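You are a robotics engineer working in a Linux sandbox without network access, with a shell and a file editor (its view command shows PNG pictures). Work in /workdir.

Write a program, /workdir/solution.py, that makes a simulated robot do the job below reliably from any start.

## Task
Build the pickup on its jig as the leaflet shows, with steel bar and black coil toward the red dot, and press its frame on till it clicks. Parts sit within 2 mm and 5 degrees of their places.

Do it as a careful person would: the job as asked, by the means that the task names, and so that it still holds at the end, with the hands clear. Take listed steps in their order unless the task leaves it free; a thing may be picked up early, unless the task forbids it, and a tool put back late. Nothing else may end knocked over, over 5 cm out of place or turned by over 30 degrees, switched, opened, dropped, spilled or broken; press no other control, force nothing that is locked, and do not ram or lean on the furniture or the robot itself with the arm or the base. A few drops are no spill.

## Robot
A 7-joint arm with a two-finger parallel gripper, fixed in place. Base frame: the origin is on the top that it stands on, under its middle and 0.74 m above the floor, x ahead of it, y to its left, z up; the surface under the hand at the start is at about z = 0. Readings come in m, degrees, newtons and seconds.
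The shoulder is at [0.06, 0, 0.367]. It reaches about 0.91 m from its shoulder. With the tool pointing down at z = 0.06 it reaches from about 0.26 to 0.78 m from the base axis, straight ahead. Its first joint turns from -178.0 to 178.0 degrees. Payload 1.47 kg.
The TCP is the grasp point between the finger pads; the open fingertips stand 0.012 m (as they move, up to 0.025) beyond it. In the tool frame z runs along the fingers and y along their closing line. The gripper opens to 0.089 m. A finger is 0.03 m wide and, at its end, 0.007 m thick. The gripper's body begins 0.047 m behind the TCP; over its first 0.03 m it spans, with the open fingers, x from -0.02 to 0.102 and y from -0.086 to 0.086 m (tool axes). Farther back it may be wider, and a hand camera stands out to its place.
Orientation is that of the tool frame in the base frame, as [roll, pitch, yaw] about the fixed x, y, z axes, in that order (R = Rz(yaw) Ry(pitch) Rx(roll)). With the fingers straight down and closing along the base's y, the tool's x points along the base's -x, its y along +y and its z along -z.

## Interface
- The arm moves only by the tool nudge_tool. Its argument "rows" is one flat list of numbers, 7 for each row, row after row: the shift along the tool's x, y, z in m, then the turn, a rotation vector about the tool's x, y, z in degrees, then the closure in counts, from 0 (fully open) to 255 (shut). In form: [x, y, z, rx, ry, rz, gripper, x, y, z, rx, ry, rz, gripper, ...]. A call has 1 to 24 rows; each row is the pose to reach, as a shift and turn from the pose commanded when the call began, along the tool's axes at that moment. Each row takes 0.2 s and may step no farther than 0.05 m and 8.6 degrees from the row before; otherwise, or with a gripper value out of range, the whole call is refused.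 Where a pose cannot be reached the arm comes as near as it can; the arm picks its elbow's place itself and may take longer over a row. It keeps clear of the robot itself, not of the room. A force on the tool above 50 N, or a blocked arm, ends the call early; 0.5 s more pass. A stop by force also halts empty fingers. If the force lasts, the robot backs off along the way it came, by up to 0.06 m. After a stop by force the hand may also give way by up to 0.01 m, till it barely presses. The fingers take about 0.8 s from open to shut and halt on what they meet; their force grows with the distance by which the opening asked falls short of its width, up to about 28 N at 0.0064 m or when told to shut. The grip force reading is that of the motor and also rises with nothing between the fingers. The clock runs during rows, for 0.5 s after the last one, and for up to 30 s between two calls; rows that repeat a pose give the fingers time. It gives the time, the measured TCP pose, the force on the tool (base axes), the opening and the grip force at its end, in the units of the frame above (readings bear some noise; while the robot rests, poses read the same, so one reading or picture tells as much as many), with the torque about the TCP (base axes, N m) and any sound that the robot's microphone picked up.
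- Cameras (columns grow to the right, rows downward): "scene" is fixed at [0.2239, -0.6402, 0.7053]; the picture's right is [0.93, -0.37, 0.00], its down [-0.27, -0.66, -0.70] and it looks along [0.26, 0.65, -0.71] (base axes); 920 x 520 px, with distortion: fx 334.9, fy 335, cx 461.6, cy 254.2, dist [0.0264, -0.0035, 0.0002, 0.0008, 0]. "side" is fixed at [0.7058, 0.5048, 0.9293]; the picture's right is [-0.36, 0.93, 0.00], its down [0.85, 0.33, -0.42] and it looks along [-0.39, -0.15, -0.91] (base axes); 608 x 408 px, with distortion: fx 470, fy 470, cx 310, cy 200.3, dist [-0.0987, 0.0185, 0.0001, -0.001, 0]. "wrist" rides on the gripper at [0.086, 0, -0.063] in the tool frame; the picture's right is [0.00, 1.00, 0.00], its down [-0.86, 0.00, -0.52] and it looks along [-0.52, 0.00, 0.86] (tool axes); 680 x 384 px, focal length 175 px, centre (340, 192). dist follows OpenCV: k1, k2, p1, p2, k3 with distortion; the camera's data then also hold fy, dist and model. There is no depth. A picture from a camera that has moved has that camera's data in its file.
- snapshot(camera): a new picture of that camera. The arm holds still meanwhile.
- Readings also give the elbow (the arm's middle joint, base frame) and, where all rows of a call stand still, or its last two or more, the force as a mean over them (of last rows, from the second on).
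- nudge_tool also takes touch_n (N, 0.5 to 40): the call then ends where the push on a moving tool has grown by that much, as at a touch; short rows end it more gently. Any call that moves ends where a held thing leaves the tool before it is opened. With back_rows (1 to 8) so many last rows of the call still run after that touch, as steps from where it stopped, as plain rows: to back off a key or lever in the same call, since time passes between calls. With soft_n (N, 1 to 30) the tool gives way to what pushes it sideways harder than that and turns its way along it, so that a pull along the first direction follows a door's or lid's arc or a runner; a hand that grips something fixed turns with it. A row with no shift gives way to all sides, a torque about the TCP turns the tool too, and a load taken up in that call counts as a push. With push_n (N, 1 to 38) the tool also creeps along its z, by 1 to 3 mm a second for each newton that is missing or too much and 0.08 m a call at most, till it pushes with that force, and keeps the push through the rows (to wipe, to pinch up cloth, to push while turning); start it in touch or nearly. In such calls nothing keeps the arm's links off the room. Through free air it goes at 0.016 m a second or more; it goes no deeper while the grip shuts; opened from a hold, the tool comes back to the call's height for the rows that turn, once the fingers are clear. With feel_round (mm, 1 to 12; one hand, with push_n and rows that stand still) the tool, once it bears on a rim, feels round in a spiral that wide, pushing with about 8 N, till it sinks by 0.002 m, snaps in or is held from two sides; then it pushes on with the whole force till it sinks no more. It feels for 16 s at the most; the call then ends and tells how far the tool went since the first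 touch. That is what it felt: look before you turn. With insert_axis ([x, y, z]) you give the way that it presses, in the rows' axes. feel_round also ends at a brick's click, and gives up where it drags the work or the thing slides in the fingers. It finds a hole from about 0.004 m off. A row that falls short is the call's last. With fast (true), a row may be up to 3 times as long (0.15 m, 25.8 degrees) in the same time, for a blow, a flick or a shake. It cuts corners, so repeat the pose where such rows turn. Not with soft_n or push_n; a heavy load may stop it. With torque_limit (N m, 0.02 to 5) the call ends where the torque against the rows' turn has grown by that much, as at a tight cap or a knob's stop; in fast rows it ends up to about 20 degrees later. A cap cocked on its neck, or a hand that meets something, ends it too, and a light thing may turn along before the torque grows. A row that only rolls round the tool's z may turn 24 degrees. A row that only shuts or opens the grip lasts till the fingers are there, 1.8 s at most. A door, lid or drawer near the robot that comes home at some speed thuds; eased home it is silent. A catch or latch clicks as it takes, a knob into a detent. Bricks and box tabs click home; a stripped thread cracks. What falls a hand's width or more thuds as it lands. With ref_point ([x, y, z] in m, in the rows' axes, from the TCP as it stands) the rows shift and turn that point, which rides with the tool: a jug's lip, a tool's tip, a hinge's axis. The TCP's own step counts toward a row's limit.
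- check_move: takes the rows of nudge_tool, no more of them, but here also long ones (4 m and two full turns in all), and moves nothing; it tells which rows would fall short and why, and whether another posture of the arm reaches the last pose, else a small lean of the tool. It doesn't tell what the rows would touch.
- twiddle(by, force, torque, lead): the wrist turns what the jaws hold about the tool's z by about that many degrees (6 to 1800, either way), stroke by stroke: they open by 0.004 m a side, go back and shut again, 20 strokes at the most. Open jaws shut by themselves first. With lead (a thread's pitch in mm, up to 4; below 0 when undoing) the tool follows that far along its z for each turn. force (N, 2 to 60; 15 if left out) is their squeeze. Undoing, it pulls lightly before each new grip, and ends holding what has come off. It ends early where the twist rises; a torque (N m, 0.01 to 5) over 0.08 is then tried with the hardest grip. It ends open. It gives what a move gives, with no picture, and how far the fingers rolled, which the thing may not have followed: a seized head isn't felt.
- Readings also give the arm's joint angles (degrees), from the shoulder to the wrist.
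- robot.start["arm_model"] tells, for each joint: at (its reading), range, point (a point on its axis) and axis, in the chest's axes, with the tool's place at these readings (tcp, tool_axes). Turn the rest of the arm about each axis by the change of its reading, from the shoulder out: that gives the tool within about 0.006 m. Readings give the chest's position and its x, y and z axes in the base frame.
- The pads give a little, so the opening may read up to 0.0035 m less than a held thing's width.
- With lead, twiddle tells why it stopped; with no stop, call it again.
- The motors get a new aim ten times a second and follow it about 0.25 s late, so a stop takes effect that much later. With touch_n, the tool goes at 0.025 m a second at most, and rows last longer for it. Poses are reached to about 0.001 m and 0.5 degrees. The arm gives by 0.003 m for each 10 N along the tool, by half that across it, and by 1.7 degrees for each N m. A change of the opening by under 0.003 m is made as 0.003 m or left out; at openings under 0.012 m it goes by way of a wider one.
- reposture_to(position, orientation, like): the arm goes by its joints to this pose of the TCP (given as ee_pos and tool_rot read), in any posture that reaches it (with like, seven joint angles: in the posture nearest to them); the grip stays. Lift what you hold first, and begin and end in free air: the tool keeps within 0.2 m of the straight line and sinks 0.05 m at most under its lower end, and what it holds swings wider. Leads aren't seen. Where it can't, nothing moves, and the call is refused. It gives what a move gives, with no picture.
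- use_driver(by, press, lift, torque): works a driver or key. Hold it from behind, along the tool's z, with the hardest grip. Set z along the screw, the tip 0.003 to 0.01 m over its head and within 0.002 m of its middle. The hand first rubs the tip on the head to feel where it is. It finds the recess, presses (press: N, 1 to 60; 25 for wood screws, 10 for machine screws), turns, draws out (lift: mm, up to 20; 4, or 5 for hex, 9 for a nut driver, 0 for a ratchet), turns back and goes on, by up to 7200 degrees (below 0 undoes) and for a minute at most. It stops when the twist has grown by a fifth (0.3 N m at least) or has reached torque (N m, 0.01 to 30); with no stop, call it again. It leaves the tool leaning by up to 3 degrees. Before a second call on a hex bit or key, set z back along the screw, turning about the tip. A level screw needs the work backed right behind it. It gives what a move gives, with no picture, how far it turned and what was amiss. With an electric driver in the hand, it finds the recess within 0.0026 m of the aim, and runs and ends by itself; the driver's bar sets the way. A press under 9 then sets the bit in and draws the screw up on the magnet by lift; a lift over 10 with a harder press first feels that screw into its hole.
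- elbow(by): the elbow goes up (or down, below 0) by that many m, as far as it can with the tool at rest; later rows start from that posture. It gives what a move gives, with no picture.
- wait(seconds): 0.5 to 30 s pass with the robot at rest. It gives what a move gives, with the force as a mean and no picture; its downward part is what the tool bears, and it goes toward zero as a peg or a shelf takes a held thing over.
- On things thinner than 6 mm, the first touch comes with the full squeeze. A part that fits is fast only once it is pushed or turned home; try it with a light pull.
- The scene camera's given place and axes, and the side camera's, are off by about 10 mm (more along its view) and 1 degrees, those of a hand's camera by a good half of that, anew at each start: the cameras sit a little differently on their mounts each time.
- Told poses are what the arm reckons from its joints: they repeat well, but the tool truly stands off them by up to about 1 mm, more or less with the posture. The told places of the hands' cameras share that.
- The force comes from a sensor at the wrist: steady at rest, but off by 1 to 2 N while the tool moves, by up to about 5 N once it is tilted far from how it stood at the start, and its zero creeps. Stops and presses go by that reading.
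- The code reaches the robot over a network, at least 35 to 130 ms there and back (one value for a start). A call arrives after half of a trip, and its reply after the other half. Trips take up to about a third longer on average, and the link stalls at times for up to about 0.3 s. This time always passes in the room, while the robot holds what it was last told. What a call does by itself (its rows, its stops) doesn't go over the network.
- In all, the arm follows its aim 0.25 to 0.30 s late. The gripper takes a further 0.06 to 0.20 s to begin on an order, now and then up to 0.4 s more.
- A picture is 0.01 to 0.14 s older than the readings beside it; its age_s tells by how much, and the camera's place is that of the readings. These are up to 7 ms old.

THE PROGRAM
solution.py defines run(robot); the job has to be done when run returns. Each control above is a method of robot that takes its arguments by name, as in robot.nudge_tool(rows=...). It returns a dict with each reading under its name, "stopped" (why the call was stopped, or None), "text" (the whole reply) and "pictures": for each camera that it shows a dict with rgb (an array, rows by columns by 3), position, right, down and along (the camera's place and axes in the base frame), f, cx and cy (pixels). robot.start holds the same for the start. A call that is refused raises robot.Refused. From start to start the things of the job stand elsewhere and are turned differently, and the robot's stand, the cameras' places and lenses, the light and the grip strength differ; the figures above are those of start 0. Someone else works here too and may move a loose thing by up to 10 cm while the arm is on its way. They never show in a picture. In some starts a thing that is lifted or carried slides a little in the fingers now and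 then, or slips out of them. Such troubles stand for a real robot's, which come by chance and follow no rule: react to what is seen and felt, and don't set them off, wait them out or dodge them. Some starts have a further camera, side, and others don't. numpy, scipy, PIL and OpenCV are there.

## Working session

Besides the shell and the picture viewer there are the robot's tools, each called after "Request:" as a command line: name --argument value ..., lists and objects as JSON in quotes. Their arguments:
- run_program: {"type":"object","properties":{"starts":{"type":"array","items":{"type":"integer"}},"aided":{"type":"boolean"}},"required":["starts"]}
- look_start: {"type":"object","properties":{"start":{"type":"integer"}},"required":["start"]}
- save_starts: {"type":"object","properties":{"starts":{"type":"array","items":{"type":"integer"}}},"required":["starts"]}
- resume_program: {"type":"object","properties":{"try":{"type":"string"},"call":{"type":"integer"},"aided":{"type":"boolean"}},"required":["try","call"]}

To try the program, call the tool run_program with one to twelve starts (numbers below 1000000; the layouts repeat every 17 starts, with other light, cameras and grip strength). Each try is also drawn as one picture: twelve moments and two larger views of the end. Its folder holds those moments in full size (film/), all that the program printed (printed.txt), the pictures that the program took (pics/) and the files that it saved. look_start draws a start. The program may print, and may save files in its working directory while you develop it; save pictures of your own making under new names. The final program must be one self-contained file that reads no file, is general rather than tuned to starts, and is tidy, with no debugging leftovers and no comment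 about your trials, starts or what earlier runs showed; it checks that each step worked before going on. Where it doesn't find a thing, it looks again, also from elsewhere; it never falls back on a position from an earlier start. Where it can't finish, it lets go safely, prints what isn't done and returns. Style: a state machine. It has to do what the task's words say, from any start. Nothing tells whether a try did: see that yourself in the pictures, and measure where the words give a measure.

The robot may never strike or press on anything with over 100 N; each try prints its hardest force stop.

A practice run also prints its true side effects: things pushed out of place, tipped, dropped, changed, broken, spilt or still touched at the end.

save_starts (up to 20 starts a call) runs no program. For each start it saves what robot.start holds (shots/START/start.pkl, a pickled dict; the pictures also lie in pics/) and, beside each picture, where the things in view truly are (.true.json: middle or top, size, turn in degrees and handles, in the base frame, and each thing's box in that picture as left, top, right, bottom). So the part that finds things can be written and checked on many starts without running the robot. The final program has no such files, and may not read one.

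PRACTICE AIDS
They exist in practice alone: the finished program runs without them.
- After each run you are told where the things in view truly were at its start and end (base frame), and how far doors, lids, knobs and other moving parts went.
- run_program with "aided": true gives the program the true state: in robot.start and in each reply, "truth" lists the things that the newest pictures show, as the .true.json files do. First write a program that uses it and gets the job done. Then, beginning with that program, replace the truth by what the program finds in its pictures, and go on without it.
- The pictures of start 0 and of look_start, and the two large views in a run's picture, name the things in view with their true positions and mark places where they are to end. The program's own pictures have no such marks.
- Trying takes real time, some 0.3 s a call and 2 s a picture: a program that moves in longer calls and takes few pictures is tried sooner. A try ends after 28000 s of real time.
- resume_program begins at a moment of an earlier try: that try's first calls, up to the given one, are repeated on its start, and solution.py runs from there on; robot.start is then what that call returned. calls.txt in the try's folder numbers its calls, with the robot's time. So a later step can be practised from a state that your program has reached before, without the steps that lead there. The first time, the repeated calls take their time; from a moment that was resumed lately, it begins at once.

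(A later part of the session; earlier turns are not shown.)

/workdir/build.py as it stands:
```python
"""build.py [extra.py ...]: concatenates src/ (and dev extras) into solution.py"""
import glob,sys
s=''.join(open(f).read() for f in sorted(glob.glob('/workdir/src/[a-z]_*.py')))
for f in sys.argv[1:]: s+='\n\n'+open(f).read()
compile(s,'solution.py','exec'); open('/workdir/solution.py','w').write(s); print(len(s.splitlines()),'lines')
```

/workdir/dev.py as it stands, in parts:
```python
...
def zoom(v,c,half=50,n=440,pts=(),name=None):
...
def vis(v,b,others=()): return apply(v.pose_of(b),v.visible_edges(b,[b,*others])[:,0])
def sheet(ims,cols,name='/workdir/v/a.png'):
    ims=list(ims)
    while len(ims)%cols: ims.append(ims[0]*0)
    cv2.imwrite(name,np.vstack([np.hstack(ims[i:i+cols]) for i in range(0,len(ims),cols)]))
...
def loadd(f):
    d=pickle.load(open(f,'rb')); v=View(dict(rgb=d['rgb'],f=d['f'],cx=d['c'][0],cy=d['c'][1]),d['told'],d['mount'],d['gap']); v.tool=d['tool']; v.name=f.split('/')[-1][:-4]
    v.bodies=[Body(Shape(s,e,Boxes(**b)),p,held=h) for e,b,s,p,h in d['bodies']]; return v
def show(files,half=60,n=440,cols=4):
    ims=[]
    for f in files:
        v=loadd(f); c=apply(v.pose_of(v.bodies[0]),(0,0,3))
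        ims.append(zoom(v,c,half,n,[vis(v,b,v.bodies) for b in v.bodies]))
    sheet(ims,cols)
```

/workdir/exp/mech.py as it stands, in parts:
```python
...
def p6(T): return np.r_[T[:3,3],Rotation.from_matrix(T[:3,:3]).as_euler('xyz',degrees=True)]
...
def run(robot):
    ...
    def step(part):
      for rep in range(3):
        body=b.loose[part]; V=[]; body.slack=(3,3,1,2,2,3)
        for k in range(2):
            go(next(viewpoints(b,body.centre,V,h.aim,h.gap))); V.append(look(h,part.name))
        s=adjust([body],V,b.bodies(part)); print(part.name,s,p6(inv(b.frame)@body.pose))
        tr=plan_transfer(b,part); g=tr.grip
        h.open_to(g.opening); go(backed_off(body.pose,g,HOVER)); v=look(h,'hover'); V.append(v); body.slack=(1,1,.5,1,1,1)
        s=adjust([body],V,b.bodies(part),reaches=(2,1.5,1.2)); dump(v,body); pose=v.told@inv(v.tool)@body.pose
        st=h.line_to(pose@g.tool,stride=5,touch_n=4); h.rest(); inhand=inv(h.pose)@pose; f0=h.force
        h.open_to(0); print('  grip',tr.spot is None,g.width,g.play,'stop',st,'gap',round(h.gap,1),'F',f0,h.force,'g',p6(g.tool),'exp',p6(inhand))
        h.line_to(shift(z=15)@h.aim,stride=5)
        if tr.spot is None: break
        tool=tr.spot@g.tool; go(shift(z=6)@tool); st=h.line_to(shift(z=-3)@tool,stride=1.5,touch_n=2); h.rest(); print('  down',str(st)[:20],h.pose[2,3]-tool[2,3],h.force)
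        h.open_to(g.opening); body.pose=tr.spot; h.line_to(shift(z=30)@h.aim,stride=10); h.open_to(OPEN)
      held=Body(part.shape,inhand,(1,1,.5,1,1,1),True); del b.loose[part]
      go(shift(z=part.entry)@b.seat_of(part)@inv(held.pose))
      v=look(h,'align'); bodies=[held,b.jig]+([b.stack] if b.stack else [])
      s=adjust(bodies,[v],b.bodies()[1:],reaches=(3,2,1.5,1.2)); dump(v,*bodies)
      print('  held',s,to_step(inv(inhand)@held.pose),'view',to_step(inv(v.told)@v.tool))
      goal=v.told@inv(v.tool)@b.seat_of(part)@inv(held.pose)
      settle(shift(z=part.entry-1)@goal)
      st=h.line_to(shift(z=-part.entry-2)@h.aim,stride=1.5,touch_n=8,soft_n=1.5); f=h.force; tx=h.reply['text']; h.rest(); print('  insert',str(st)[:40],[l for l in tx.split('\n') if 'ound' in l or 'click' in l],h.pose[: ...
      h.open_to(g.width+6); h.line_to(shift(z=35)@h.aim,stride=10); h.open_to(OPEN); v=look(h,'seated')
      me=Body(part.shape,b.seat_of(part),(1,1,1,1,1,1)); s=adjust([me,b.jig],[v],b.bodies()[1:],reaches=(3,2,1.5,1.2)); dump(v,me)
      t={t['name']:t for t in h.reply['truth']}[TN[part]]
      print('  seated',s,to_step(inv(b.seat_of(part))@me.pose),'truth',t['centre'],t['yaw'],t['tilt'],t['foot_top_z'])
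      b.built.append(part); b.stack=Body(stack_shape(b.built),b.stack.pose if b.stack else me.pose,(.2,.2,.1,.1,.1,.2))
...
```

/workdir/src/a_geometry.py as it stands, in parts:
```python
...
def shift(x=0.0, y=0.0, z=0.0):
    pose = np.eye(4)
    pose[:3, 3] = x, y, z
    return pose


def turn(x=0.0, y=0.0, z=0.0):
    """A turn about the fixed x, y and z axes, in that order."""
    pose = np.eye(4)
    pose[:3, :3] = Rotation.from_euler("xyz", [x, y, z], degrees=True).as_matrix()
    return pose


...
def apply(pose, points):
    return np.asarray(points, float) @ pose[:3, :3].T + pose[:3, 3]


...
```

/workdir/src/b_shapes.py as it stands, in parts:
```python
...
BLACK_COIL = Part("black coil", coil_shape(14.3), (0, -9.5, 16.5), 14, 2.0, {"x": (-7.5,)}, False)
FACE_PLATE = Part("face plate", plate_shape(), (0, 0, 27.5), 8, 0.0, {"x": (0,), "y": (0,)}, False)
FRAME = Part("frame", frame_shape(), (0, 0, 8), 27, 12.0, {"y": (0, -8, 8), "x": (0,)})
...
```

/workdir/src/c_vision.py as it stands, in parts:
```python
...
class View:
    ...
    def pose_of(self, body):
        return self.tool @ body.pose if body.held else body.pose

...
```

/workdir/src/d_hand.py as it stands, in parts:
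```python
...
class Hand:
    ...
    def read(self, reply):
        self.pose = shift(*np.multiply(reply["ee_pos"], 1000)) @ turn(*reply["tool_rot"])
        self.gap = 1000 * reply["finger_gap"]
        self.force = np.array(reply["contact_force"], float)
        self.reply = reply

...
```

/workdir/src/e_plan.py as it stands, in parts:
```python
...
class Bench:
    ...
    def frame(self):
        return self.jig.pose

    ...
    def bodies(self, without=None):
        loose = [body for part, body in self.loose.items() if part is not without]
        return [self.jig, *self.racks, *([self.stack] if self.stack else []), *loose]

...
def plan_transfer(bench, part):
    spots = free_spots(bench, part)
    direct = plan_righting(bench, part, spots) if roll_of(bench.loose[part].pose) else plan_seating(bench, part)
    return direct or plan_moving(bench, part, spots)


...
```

Request:
run_program --starts '[20]' --aided true

```text
start 20: the program crashed; ended at 532 s after 398 calls; force stops 0; side effects: none; picture: runs/012_start20/film.png
truly, at the start (base frame, m): brass baseplate middle [0.466, -0.089, 0.014], turned 49.0 degrees; bar magnet middle [0.538, -0.009, 0.003], turned 174.0 degrees; steel keeper bar middle [0.433, 0.223, 0.003], turned 154.0 degrees; maple spacer middle [0.675, -0.044, 0.003], turned -89.0 degrees; black coil middle [0.698, 0.05, 0.007], turned 139.0 degrees; cream coil middle [0.585, 0.243, 0.006], turned -19.0 degrees; walnut face plate middle [0.62, 0.007, 0.018], turned 0.0 degrees; nickel pickup frame middle [0.323, -0.078, 0.012], turned -122.0 degrees; leaflet middle [0.431, 0.4, 0.133], turned -2.0 degrees
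truly, at the end (base frame, m): brass baseplate middle [0.45, 0.107, 0.044], turned 0.0 degrees; bar magnet middle [0.451, 0.107, 0.044], turned -180.0 degrees; steel keeper bar middle [0.45, 0.099, 0.049], turned -180.0 degrees; maple spacer middle [0.451, 0.115, 0.039], turned 0.0 degrees; black coil middle [0.481, -0.036, 0.007], turned 0.0 degrees; cream coil middle [0.45, 0.12, 0.046], turned 0.0 degrees; walnut face plate middle [0.479, -0.04, 0.029], turned 0.0 degrees; nickel pickup frame middle [0.323, -0.078, 0.012], turned -122.0 degrees; leaflet middle [0.431, 0.4, 0.133], turned -2.0 degrees
 -47.3   -0.52   0.34  -0.37 138.76]
  grip False 18.4 4.5 stop None gap 17.9 F [0.1 0.2 0.1] [0.  0.  0.1] g [  0.    0.   29.9 180.    0.    0. ] exp [ -0.15   0.05  29.74 179.93   0.02  -0.06]
  down stopped in row 7: th -0.799180920043014 [-0.2  0.6  0.3]
black coil [0.86] [  24.73 -133.98   -0.53    1.58    0.61   -0.04]
  grip False 18.4 4.5 stop None gap 17.9 F [-0.3  0.6 -0.1] [-0.2  0.2  0.1] g [  0.    0.   29.9 180.    0.    0. ] exp [  -0.07   -0.57   30.06 -179.98   -0.04   -0.37]
  down stopped in row 7: th -0.3991809200430154 [ 0.   0.4 -0.1]
black coil [0.87] [  25.   -135.04   -0.72    1.43    0.45   -0.45]
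  grip False 18.4 4.5 stop None gap 17.9 F [0.  0.3 0. ] [0.2 0.5 0.1] g [  0.    0.   29.9 180.    0.    0. ] exp [   0.31    0.15   29.95 -179.82   -0.26    0.24]
  down stopped in row 6: th 1.6008190799569846 [-0.2  0.3  0. ]
  held [0.4  0.96 0.86] [-0.01  0.03 -0.32  0.46 -0.46  0.07] view [ 0.05  0.13 -0.32 -0.07  0.03  0.03]
  insert None [] [ 0.26  0.4  -2.67] [-0.1  0.1  0. ] [-0.1  0.2  0.2] [-0.03, -0.01, 0.02]
  seated [0.43 0.99] [ 0.43  0.4   0.92  0.34  0.55 -0.41] truth [0.476, -0.038, 0.007] 1.0 0 [0.0, 0.015]
face plate [0.95] [169.7  -90.1   15.75   0.09  -0.04   0.09]
  grip True 68 4.0 stop None gap 67.5 F [-0.3  0.  -0.1] [-0.2  0.   0.4] g [ -0.     0.    19.34 180.     0.    90.  ] exp [   0.39   -0.03   19.51 -179.82   -0.27   89.89]
LOST 'stopped in row 8: the held thing left the tool; t [449.   96.5 160.5] {'name': 'walnut face plate', 'centre': [0.445, 0.096, 0.054], 'size': [0.068, 0.037, 0.003], 'yaw': -3.0, 'tilt': 3, 'foot_top_z': [0.051, 0.056]}
face plate [0.89] [-4.87 -1.3  52.21  2.13  0.46 -2.61]
  grip False 37 4.5 stop None gap 4.3 F [ 0.3  0.1 -0.3] [ -1.8 -16.1   6.9] g [ 24.     0.    25.86 180.     0.     0.  ] exp [-23.55   0.57  26.18 179.87   0.21  -0.17]
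  down stopped in row 2: th 14.844299426021557 [-0.2  0.3  0.2]
face plate [0.38] [  24.88 -135.52   -1.8     6.23    0.16    0.25]
Traceback (most recent call last):
  File "solution.py", line 866, in run
    try: step(part); break
         ~~~~^^^^^^
  File "solution.py", line 842, in step
    tr=plan_transfer(b,part); g=tr.grip
                                ^^^^^^^
AttributeError: 'NoneType' object has no attribute 'grip'
```

```bash
cd /workdir; sed 's/: the force on the tool changed.*tool got//' runs/012_start20/printed.txt | cut -c1-200 | head -48; python3 -c "
from dev import *
show(sorted(glob.glob('runs/012_start20/*align*pkl'))[:5]+sorted(glob.glob('runs/012_start20/*seated*pkl'))[:5],55,400,5)" && echo drawn
```

```text
[0.98][0.84][0.95][0.94][-0.83  3.34  4.91]
touch stopped in row 13 -0.06068056656447851 [ 0.1 -0.1  0.3]
baseplate [0.88] [  15.88 -186.65    0.01    0.12   -0.06   49.11]
  grip True 42 4.0 stop None gap 42.1 F [-0.3  0.2  0.1] [-0.1  0.5  0.1] g [  0.     0.    27.05 180.     0.     0.  ] exp [   0.48   -0.63   27.42 -179.8     0.08    0.21]
  held [0.88 0.91] [-0.33 -0.53 -0.51 -0.27 -0.37  0.27] view [ 0.04  0.21  0.02 -0.    0.03  0.08]
  insert None [] [ 0.14  0.03 -0.26] [-2.6 -0.4  5.6] [-2.7 -0.3  5.2] [-0.15, -0.1, -0.01]
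  seated [0.85 0.98] [ 0.61 -0.11  0.05 -0.18  0.09 -0.19] truth [0.45, 0.097, 0.039] 0.0 0 [0.025, 0.052]
magnet [0.98] [  87.64 -106.16   -0.17    0.34   -0.13  173.72]
  grip True 10 4.0 stop None gap 10.5 F [-0.1  0.3  0.1] [-0.3  0.2  0.3] g [  0.     0.    27.26 180.     0.     0.  ] exp [  0.26   0.22  28.08 179.93   0.16   0.12]
  held [0.95 0.99 0.74] [-0.36  0.25  0.01 -0.03  0.29 -0.06] view [-0.04  0.21 -0.13 -0.   -0.    0.02]
  insert None [] [ 0.31  0.09 -0.88] [-1.4  0.1  4.1] [-1.5 -0.1  4.2] [-0.05, 0.13, 0.02]
  seated [0.86 0.96] [ 0.15 -0.11 -0.13  0.13  0.43  0.53] truth [0.451, 0.097, 0.039] -180.0 0 [0.036, 0.042]
spacer [0.88] [ 224.59 -141.2     0.32   -1.31   -0.13  -88.93]
  grip True 58 4.0 stop None gap 58.1 F [-0.1  0.6  0. ] [-0.3  0.4  0.4] g [ -0.   12.   22.9 180.    0.   90. ] exp [-11.73   0.23  23.27 179.76   0.16  90.06]
  held [0.91 0.8  0.71] [-0.08  0.15  0.04 -0.04  0.34 -0.08] view [ 0.21 -0.04 -0.34  0.01  0.04 -0.01]
  insert stopped in row 15: the force on the tool [] [ 0.4  -0.31  0.6 ] [-0.3  0.1  1.3] [-0.4  0.2  1. ] [-0.05, -0.02, 0.01]
  seated [0.98 0.94] [ 0.02 -0.64 -0.12  0.11  0.13 -0.13] truth [0.451, 0.106, 0.039] 0.0 0 [0.036, 0.042]
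steel bar [0.85] [-17.05 125.8   -0.31   1.55  -0.32 154.12]
  grip True 58 4.0 stop None gap 58.1 F [-0.2  0.2  0.3] [-0.2  0.2  0.6] g [ -0.  -12.   22.9 180.    0.   90. ] exp [  11.96    0.07   22.59 -179.94   -0.02   89.99]
  held [0.99 0.84 0.69] [ 0.04  0.22  0.45  0.24  0.03 -0.03] view [ 0.05  0.08 -0.05 -0.02 -0.07 -0.03]
  insert stopped in row 15: the force on the tool [] [ 0.46 -0.03 -0.25] [-0.4  0.3  0.6] [-0.2  0.3  0.5] [-0.04, -0.03, 0.01]
  seated [0.88 0.93] [ 0.4  -0.42 -0.73  0.64 -0.06  0.08] truth [0.451, 0.087, 0.039] -180.0 0 [0.036, 0.042]
cream coil [0.96] [135.17 145.76   0.6   -0.2   -0.06 -19.03]
  grip False 18.4 4.5 stop None gap 17.9 F [-0.2  0.1  0.4] [-0.3  0.2  0.1] g [  0.    0.   32.4 180.    0.    0. ] exp [  -0.08    0.21   32.5  -179.99   -0.14    0.19]
  down stopped in row 6: th 0.5008188797609492 [-0.2  0.6  0.8]
cream coil [0.94] [  24.93 -135.24    0.2    -1.31    0.15    0.28]
  grip True 64 4.0 stop None gap 63.6 F [-0.1  0.2  0.2] [0.1 0.4 2.3] g [ -0.     7.    22.31 180.     0.    90.  ] exp [  -6.58   -0.17   22.9  -179.57   -0.01   90.13]
LOST 'stopped in row 4: the held thing left the tool; t [463.1  38.5 159.9] {'name': 'cream coil', 'centre': [0.473, -0.039, 0.006], 'size': [0.064, 0.018, 0.011], 'yaw': 0.0, 'tilt': 0, 'foot_top_z':
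cream coil [0.98] [  22.29 -135.65    0.46    0.11    0.02    0.04]
  grip True 64 4.0 stop None gap 63.6 F [-0.4  0.2  0.2] [-0.2  0.3  0.3] g [ -0.     7.    22.31 180.     0.    90.  ] exp [ -6.8    0.21  22.52 179.9    0.03  89.96]
  held [0.84 0.94 0.86] [-0.09  0.28  0.12 -0.3   0.12 -0.33] view [ 0.44  0.11  0.09  0.01 -0.04 -0.05]
  insert stopped in row 11: the force on the tool [] [0.42 0.41 0.15] [0.  0.3 1.2] [0.1 0.1 0.8] [-0.05, 0.01, 0.02]
  seated [0.75 0.92] [ 0.03 -0.31 -0.14 -0.   -0.08  0.46] truth [0.451, 0.106, 0.047] 0.0 0 [0.042, 0.053]
black coil [0.94] [247.66 -47.3   -0.52   0.34  -0.37 138.76]
  grip False 18.4 4.5 stop None gap 17.9 F [0.1 0.2 0.1] [0.  0.  0.1] g [  0.    0.   29.9 180.    0.    0. ] exp [ -0.15   0.05  29.74 179.93   0.02  -0.06]
  down stopped in row 7: th -0.799180920043014 [-0.2  0.6  0.3]
black coil [0.86] [  24.73 -133.98   -0.53    1.58    0.61   -0.04]
  grip False 18.4 4.5 stop None gap 17.9 F [-0.3  0.6 -0.1] [-0.2  0.2  0.1] g [  0.    0.   29.9 180.    0.    0. ] exp [  -0.07   -0.57   30.06 -179.98   -0.04   -0.37]
  down stopped in row 7: th -0.3991809200430154 [ 0.   0.4 -0.1]
black coil [0.87] [  25.   -135.04   -0.72    1.43    0.45   -0.45]
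  grip False 18.4 4.5 stop None gap 17.9 F [0.  0.3 0. ] [0.2 0.5 0.1] g [  0.    0.   29.9 180.    0.    0. ] exp [   0.31    0.15   29.95 -179.82   -0.26    0.24]
  down stopped in row 6: th 1.6008190799569846 [-0.2  0.3  0. ]
  held [0.4  0.96 0.86] [-0.01  0.03 -0.32  0.46 -0.46  0.07] view [ 0.05  0.13 -0.32 -0.07  0.03  0.03]
  insert None [] [ 0.26  0.4  -2.67] [-0.1  0.1  0. ] [-0.1  0.2  0.2] [-0.03, -0.01, 0.02]
  seated [0.43 0.99] [ 0.43  0.4   0.92  0.34  0.55 -0.41] truth [0.476, -0.038, 0.007] 1.0 0 [0.0, 0.015]
face plate [0.95] [169.7  -90.1   15.75   0.09  -0.04   0.09]
  grip True 68 4.0 stop None gap 67.5 F [-0.3  0.  -0.1] [-0.2  0.   0.4] g [ -0.     0.    19.34 180.     0.    90.  ] exp [   0.39   -0.03   19.51 -179.82   -0.27   89.89]
LOST 'stopped in row 8: the held thing left the tool; t [449.   96.5 160.5] {'name': 'walnut face plate', 'centre': [0.445, 0.096, 0.054], 'size': [0.068, 0.037, 0.003], 'yaw': -3.0, 'tilt': 3, 'foot_
drawn
```

View /workdir/v/a.png

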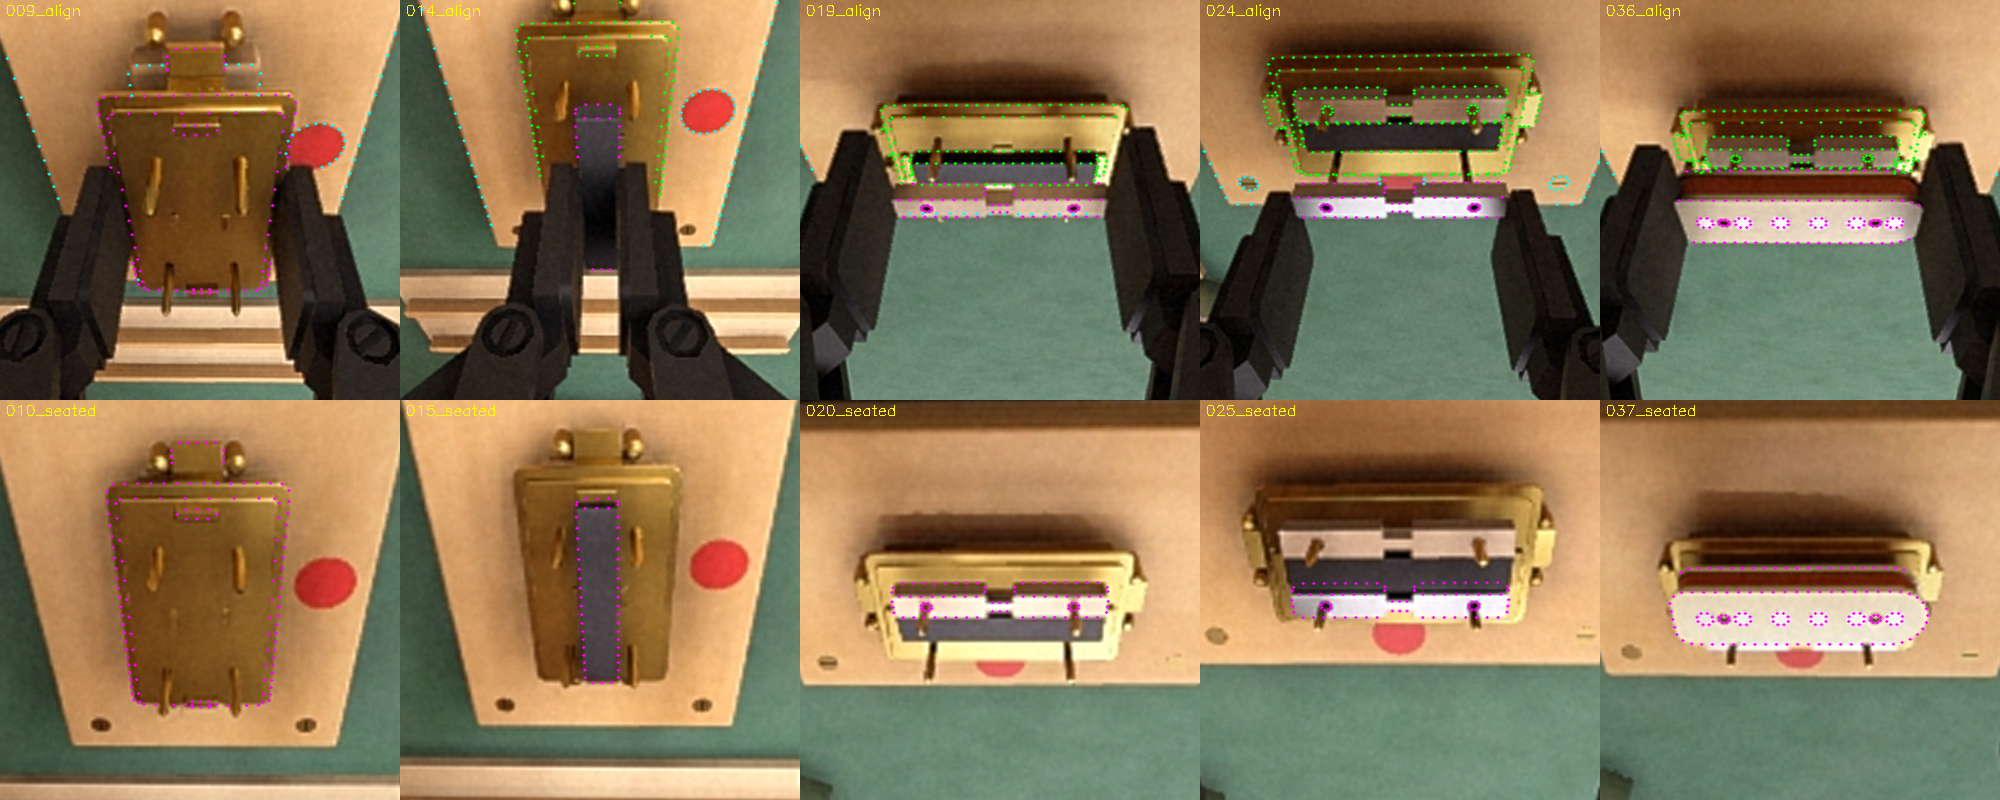

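```bash
cd /workdir; cat > t1.py <<'E'
from dev import *
J=loadd(sorted(glob.glob('runs/012_start20/*align*pkl'))[0]).bodies[1].pose
fs=sorted(glob.glob('runs/012_start20/*pkl')); print([f.split('/')[-1][:-4] for f in fs[-16:]])
ims=[]
for f in fs[-16:]:
    v=loadd(f)
    if 'lost' in v.name or 'hover' in v.name or 'align' in v.name: ims.append(zoom(v,apply(v.pose_of(v.bodies[0]),(0,0,3)) if v.bodies else apply(J,(0,0,45)),60,400,[vis(v,b,v.bodies) for b in v.bodies[:1]]))
sheet(ims[-5:],5,'v/b.png')
E
python3 t1.py; tail -75 runs/012_start20/calls.txt | head -50 | tr '\n' ';'
```

```text
['024_align', '025_seated', '028_hover', '031_hover', '032_lost', '035_hover', '036_align', '037_seated', '040_hover', '043_hover', '046_hover', '047_align', '048_seated', '051_hover', '052_lost', '055_hover']
324 442.0 s nudge_tool;325 443.7 s nudge_tool;326 444.8 s wait;327 445.9 s wait;328 446.0 s snapshot;329 447.1 s wait;330 447.9 s nudge_tool;331 449.0 s wait;332 450.1 s wait;333 451.0 s nudge_tool;334 452.1 s wait;335 453.2 s wait;336 454.0 s nudge_tool;337 456.9 s nudge_tool;338 457.9 s wait;339 459.0 s wait;340 461.3 s nudge_tool;341 462.7 s nudge_tool;342 464.1 s nudge_tool;343 465.2 s wait;344 465.3 s snapshot;345 467.2 s nudge_tool;346 468.3 s wait;347 469.4 s wait;348 469.4 s snapshot;349 473.1 s nudge_tool;350 474.2 s wait;351 474.3 s snapshot;352 475.6 s nudge_tool;353 477.2 s nudge_tool;354 478.3 s wait;355 479.3 s wait;356 479.4 s snapshot;357 481.7 s nudge_tool;358 482.8 s wait;359 484.6 s nudge_tool;360 486.1 s nudge_tool;361 488.5 s nudge_tool;362 489.7 s nudge_tool;363 490.9 s nudge_tool;364 492.0 s wait;365 493.1 s wait;366 493.2 s snapshot;367 494.3 s nudge_tool;368 495.4 s wait;369 496.5 s wait;370 496.6 s snapshot;371 499.8 s nudge_tool;372 500.9 s wait;373 502.0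 s wait;
```

```bash
cd /workdir
python3 - <<'E'
s=open('/workdir/src/b_shapes.py').read()
s=s.replace('''(0, 0, 27.5), 8, 0.0, {"x": (0,), "y": (0,)}''','''(0, 0, 27.5), 9, -4.0, {"x": (0,)}''')
open('/workdir/src/b_shapes.py','w').write(s)
s=open('/workdir/exp/mech.py').read()
s=s.replace("        tr=plan_transfer(b,part)","        q=p6(inv(b.frame)@body.pose); lv=min((0,6,16),key=lambda z:abs(z-q[2])); body.pose=b.frame@shift(q[0],q[1],lv)@turn(z=q[5])\n        tr=plan_transfer(b,part)").replace("body.slack=(1,1,.5,1,1,1)","body.slack=(1,1,0,0,0,1)")
open('/workdir/exp/mech.py','w').write(s)
E
python3 build.py exp/mech.py
```

```text
876 lines
```

Request:
run_program --starts '[37]' --aided true

```text
start 37: the program crashed; ended at 7 s after 5 calls; force stops 0; side effects: none; picture: runs/013_start37/film.png
truly, at the start (base frame, m): brass baseplate middle [0.466, -0.089, 0.014], turned 49.0 degrees; bar magnet middle [0.538, -0.009, 0.003], turned 174.0 degrees; steel keeper bar middle [0.433, 0.223, 0.003], turned 154.0 degrees; maple spacer middle [0.675, -0.044, 0.003], turned -89.0 degrees; black coil middle [0.698, 0.05, 0.007], turned 139.0 degrees; cream coil middle [0.585, 0.243, 0.006], turned -19.0 degrees; walnut face plate middle [0.62, 0.007, 0.018], turned 0.0 degrees; nickel pickup frame middle [0.323, -0.078, 0.012], turned -122.0 degrees
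truly, at the end (base frame, m): brass baseplate middle [0.466, -0.089, 0.014], turned 49.0 degrees; bar magnet middle [0.538, -0.009, 0.003], turned 174.0 degrees; steel keeper bar middle [0.433, 0.223, 0.003], turned 154.0 degrees; maple spacer middle [0.675, -0.044, 0.003], turned -89.0 degrees; black coil middle [0.698, 0.05, 0.007], turned 139.0 degrees; cream coil middle [0.585, 0.243, 0.006], turned -19.0 degrees; walnut face plate middle [0.62, 0.007, 0.018], turned 0.0 degrees; nickel pickup frame middle [0.323, -0.078, 0.012], turned -122.0 degrees
Traceback (most recent call last):
  File "solution.py", line 817, in run
    L=T['leaflet']; leaf=Boxes.spanning((-215,215,0,60,0,300)).at(shift(*np.multiply(L['centre'][:2],1000))@turn(z=L['yaw'])@shift(0,-97)@turn(x=-27))
      ~^^^^^^^^^^^
KeyError: 'leaflet'
```

```bash
cd /workdir; sed -i "s/L=T\['leaflet'\]/L=dict(centre=[.431,.4],yaw=-2)/" exp/mech.py; python3 build.py exp/mech.py
```

```text
876 lines
```

Request:
run_program --starts '[37]' --aided true

```text
start 37: the program ran to its end; ended at 538 s after 408 calls; force stops 0; side effects: none; picture: runs/014_start37/film.png
truly, at the start (base frame, m): brass baseplate middle [0.466, -0.089, 0.014], turned 49.0 degrees; bar magnet middle [0.538, -0.009, 0.003], turned 174.0 degrees; steel keeper bar middle [0.433, 0.223, 0.003], turned 154.0 degrees; maple spacer middle [0.675, -0.044, 0.003], turned -89.0 degrees; black coil middle [0.698, 0.05, 0.007], turned 139.0 degrees; cream coil middle [0.585, 0.243, 0.006], turned -19.0 degrees; walnut face plate middle [0.62, 0.007, 0.018], turned 0.0 degrees; nickel pickup frame middle [0.323, -0.078, 0.012], turned -122.0 degrees
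truly, at the end (base frame, m): brass baseplate middle [0.45, 0.097, 0.039], turned 0.0 degrees; bar magnet middle [0.45, 0.097, 0.039], turned -180.0 degrees; steel keeper bar middle [0.45, 0.088, 0.039], turned -180.0 degrees; maple spacer middle [0.45, 0.106, 0.038], turned 180.0 degrees; black coil middle [0.45, 0.088, 0.049], turned 0.0 degrees; cream coil middle [0.45, 0.106, 0.047], turned 0.0 degrees; walnut face plate middle [0.45, 0.097, 0.054], turned 0.0 degrees; nickel pickup frame middle [0.45, 0.097, 0.047], turned 180.0 degrees; leaflet middle [0.431, 0.4, 0.133], turned -2.0 degrees
n the tool [] [0.4  0.21 0.07] [-1.  -0.3  1.4] [-1.  -0.1  1.4] [-0.06, -0.05, 0.01]
  seated [0.91 0.95] [ 0.03  0.71  0.05  0.   -0.68 -0.06] truth [0.451, 0.108, 0.047] 0.0 0 [0.042, 0.053]
black coil [0.82] [247.59 -48.19   0.28   0.25  -0.06 138.74]
  grip False 18.4 4.5 stop None gap 18.0 F [ 0.4  0.2 -0.1] [ 0.2  0.1 -0.2] g [  0.    0.   26.7 180.    0.    0. ] exp [ -0.06  -0.51  26.45 179.99   0.18  -0.09]
  down stopped in row 6: th -0.3991811204774329 [0.1 0.2 0.2]
black coil [0.82] [  25.16 -134.52   -0.44    1.06    0.52   -0.01]
  grip True 64 4.0 stop None gap 63.5 F [0.2 0.5 0.1] [0.2 0.2 0.1] g [ -0.    -7.5   22.31 180.     0.    90.  ] exp [   8.24    0.36   22.57 -179.8    -0.1    89.78]
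  held [0.83 0.93 0.81] [ 0.05 -0.13  0.26 -0.62  0.22 -0.6 ] view [ 0.16 -0.27  0.22  0.04 -0.01 -0.04]
  insert None [] [ 0.06  0.3  -0.46] [-2.3 -0.2  5.5] [-2.5 -0.3  5.4] [-0.04, 0.0, 0.01]
  seated [0.86 0.9 ] [ 0.18  0.02 -0.39 -1.38 -0.56  0.1 ] truth [0.451, 0.089, 0.049] 0.0 0 [0.042, 0.056]
face plate [0.95] [169.42 -91.04  16.38  -0.19  -0.1    0.08]
  grip True 68 4.0 stop None gap 67.6 F [0.1 0.4 0.1] [0.1 0.3 0.2] g [ -0.     0.    15.34 180.     0.    90.  ] exp [   0.1     0.36   15.68 -179.89   -0.1    89.88]
  held [0.88 0.93 0.67] [-0.14  0.21  0.39 -0.41  0.12  0.01] view [ 0.32 -0.12  0.27  0.05 -0.04 -0.06]
  insert None [] [ 0.67  0.24 -0.44] [-1.   0.1  6.6] [-0.9  0.   6.7] [-0.05, -0.06, 0.0]
  seated [0.81 0.87] [ 0.61 -0.24 -0.3  -0.7  -0.5  -0.08] truth [0.451, 0.098, 0.054] 0.0 0 [0.052, 0.056]
frame [0.99] [-127.71 -174.65    0.36    0.01    0.   -121.89]
  grip True 42 4.0 stop None gap 42.0 F [0.3 0.  0.2] [0.2 0.1 0.4] g [  0.     0.    36.05 180.     0.     0.  ] exp [   0.3     0.55   36.29 -179.81   -0.08   -0.03]
  held [0.8  0.92 0.67] [-0.24  0.36  0.64 -0.07  0.05  0.45] view [ 0.2  -0.25 -0.25  0.03 -0.06 -0.02]
  insert stopped in row 19: the force on the tool [] [-0.64 -0.25  2.7 ] [ 0.  -0.3  0.7] [ 0.2 -0.2  0.3] [0.01, 0.06, -0.01]
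  seated [0.75 0.95] [ 0.31 -0.12  1.54  0.41 -1.94 -0.8 ] truth [0.45, 0.098, 0.047] 179.0 1 [0.034, 0.06]
press touch stopped in row 6: the force on the tool changed by as much as was asked; the commanded pose now lies on the row's line, as far along as the tool got 59.59743595764023 [0.4 0.1 1. ]
10 59.19743595764024 [-1.8 -0.2 10.2] [] []
20 57.79743595764023 [-1.1  0.  16.2] [] []
30 57.79743595764023 [-4.7  1.  25.8] [] []
38 55.697435957640224 [-10.    2.3  38.8] [] []
```

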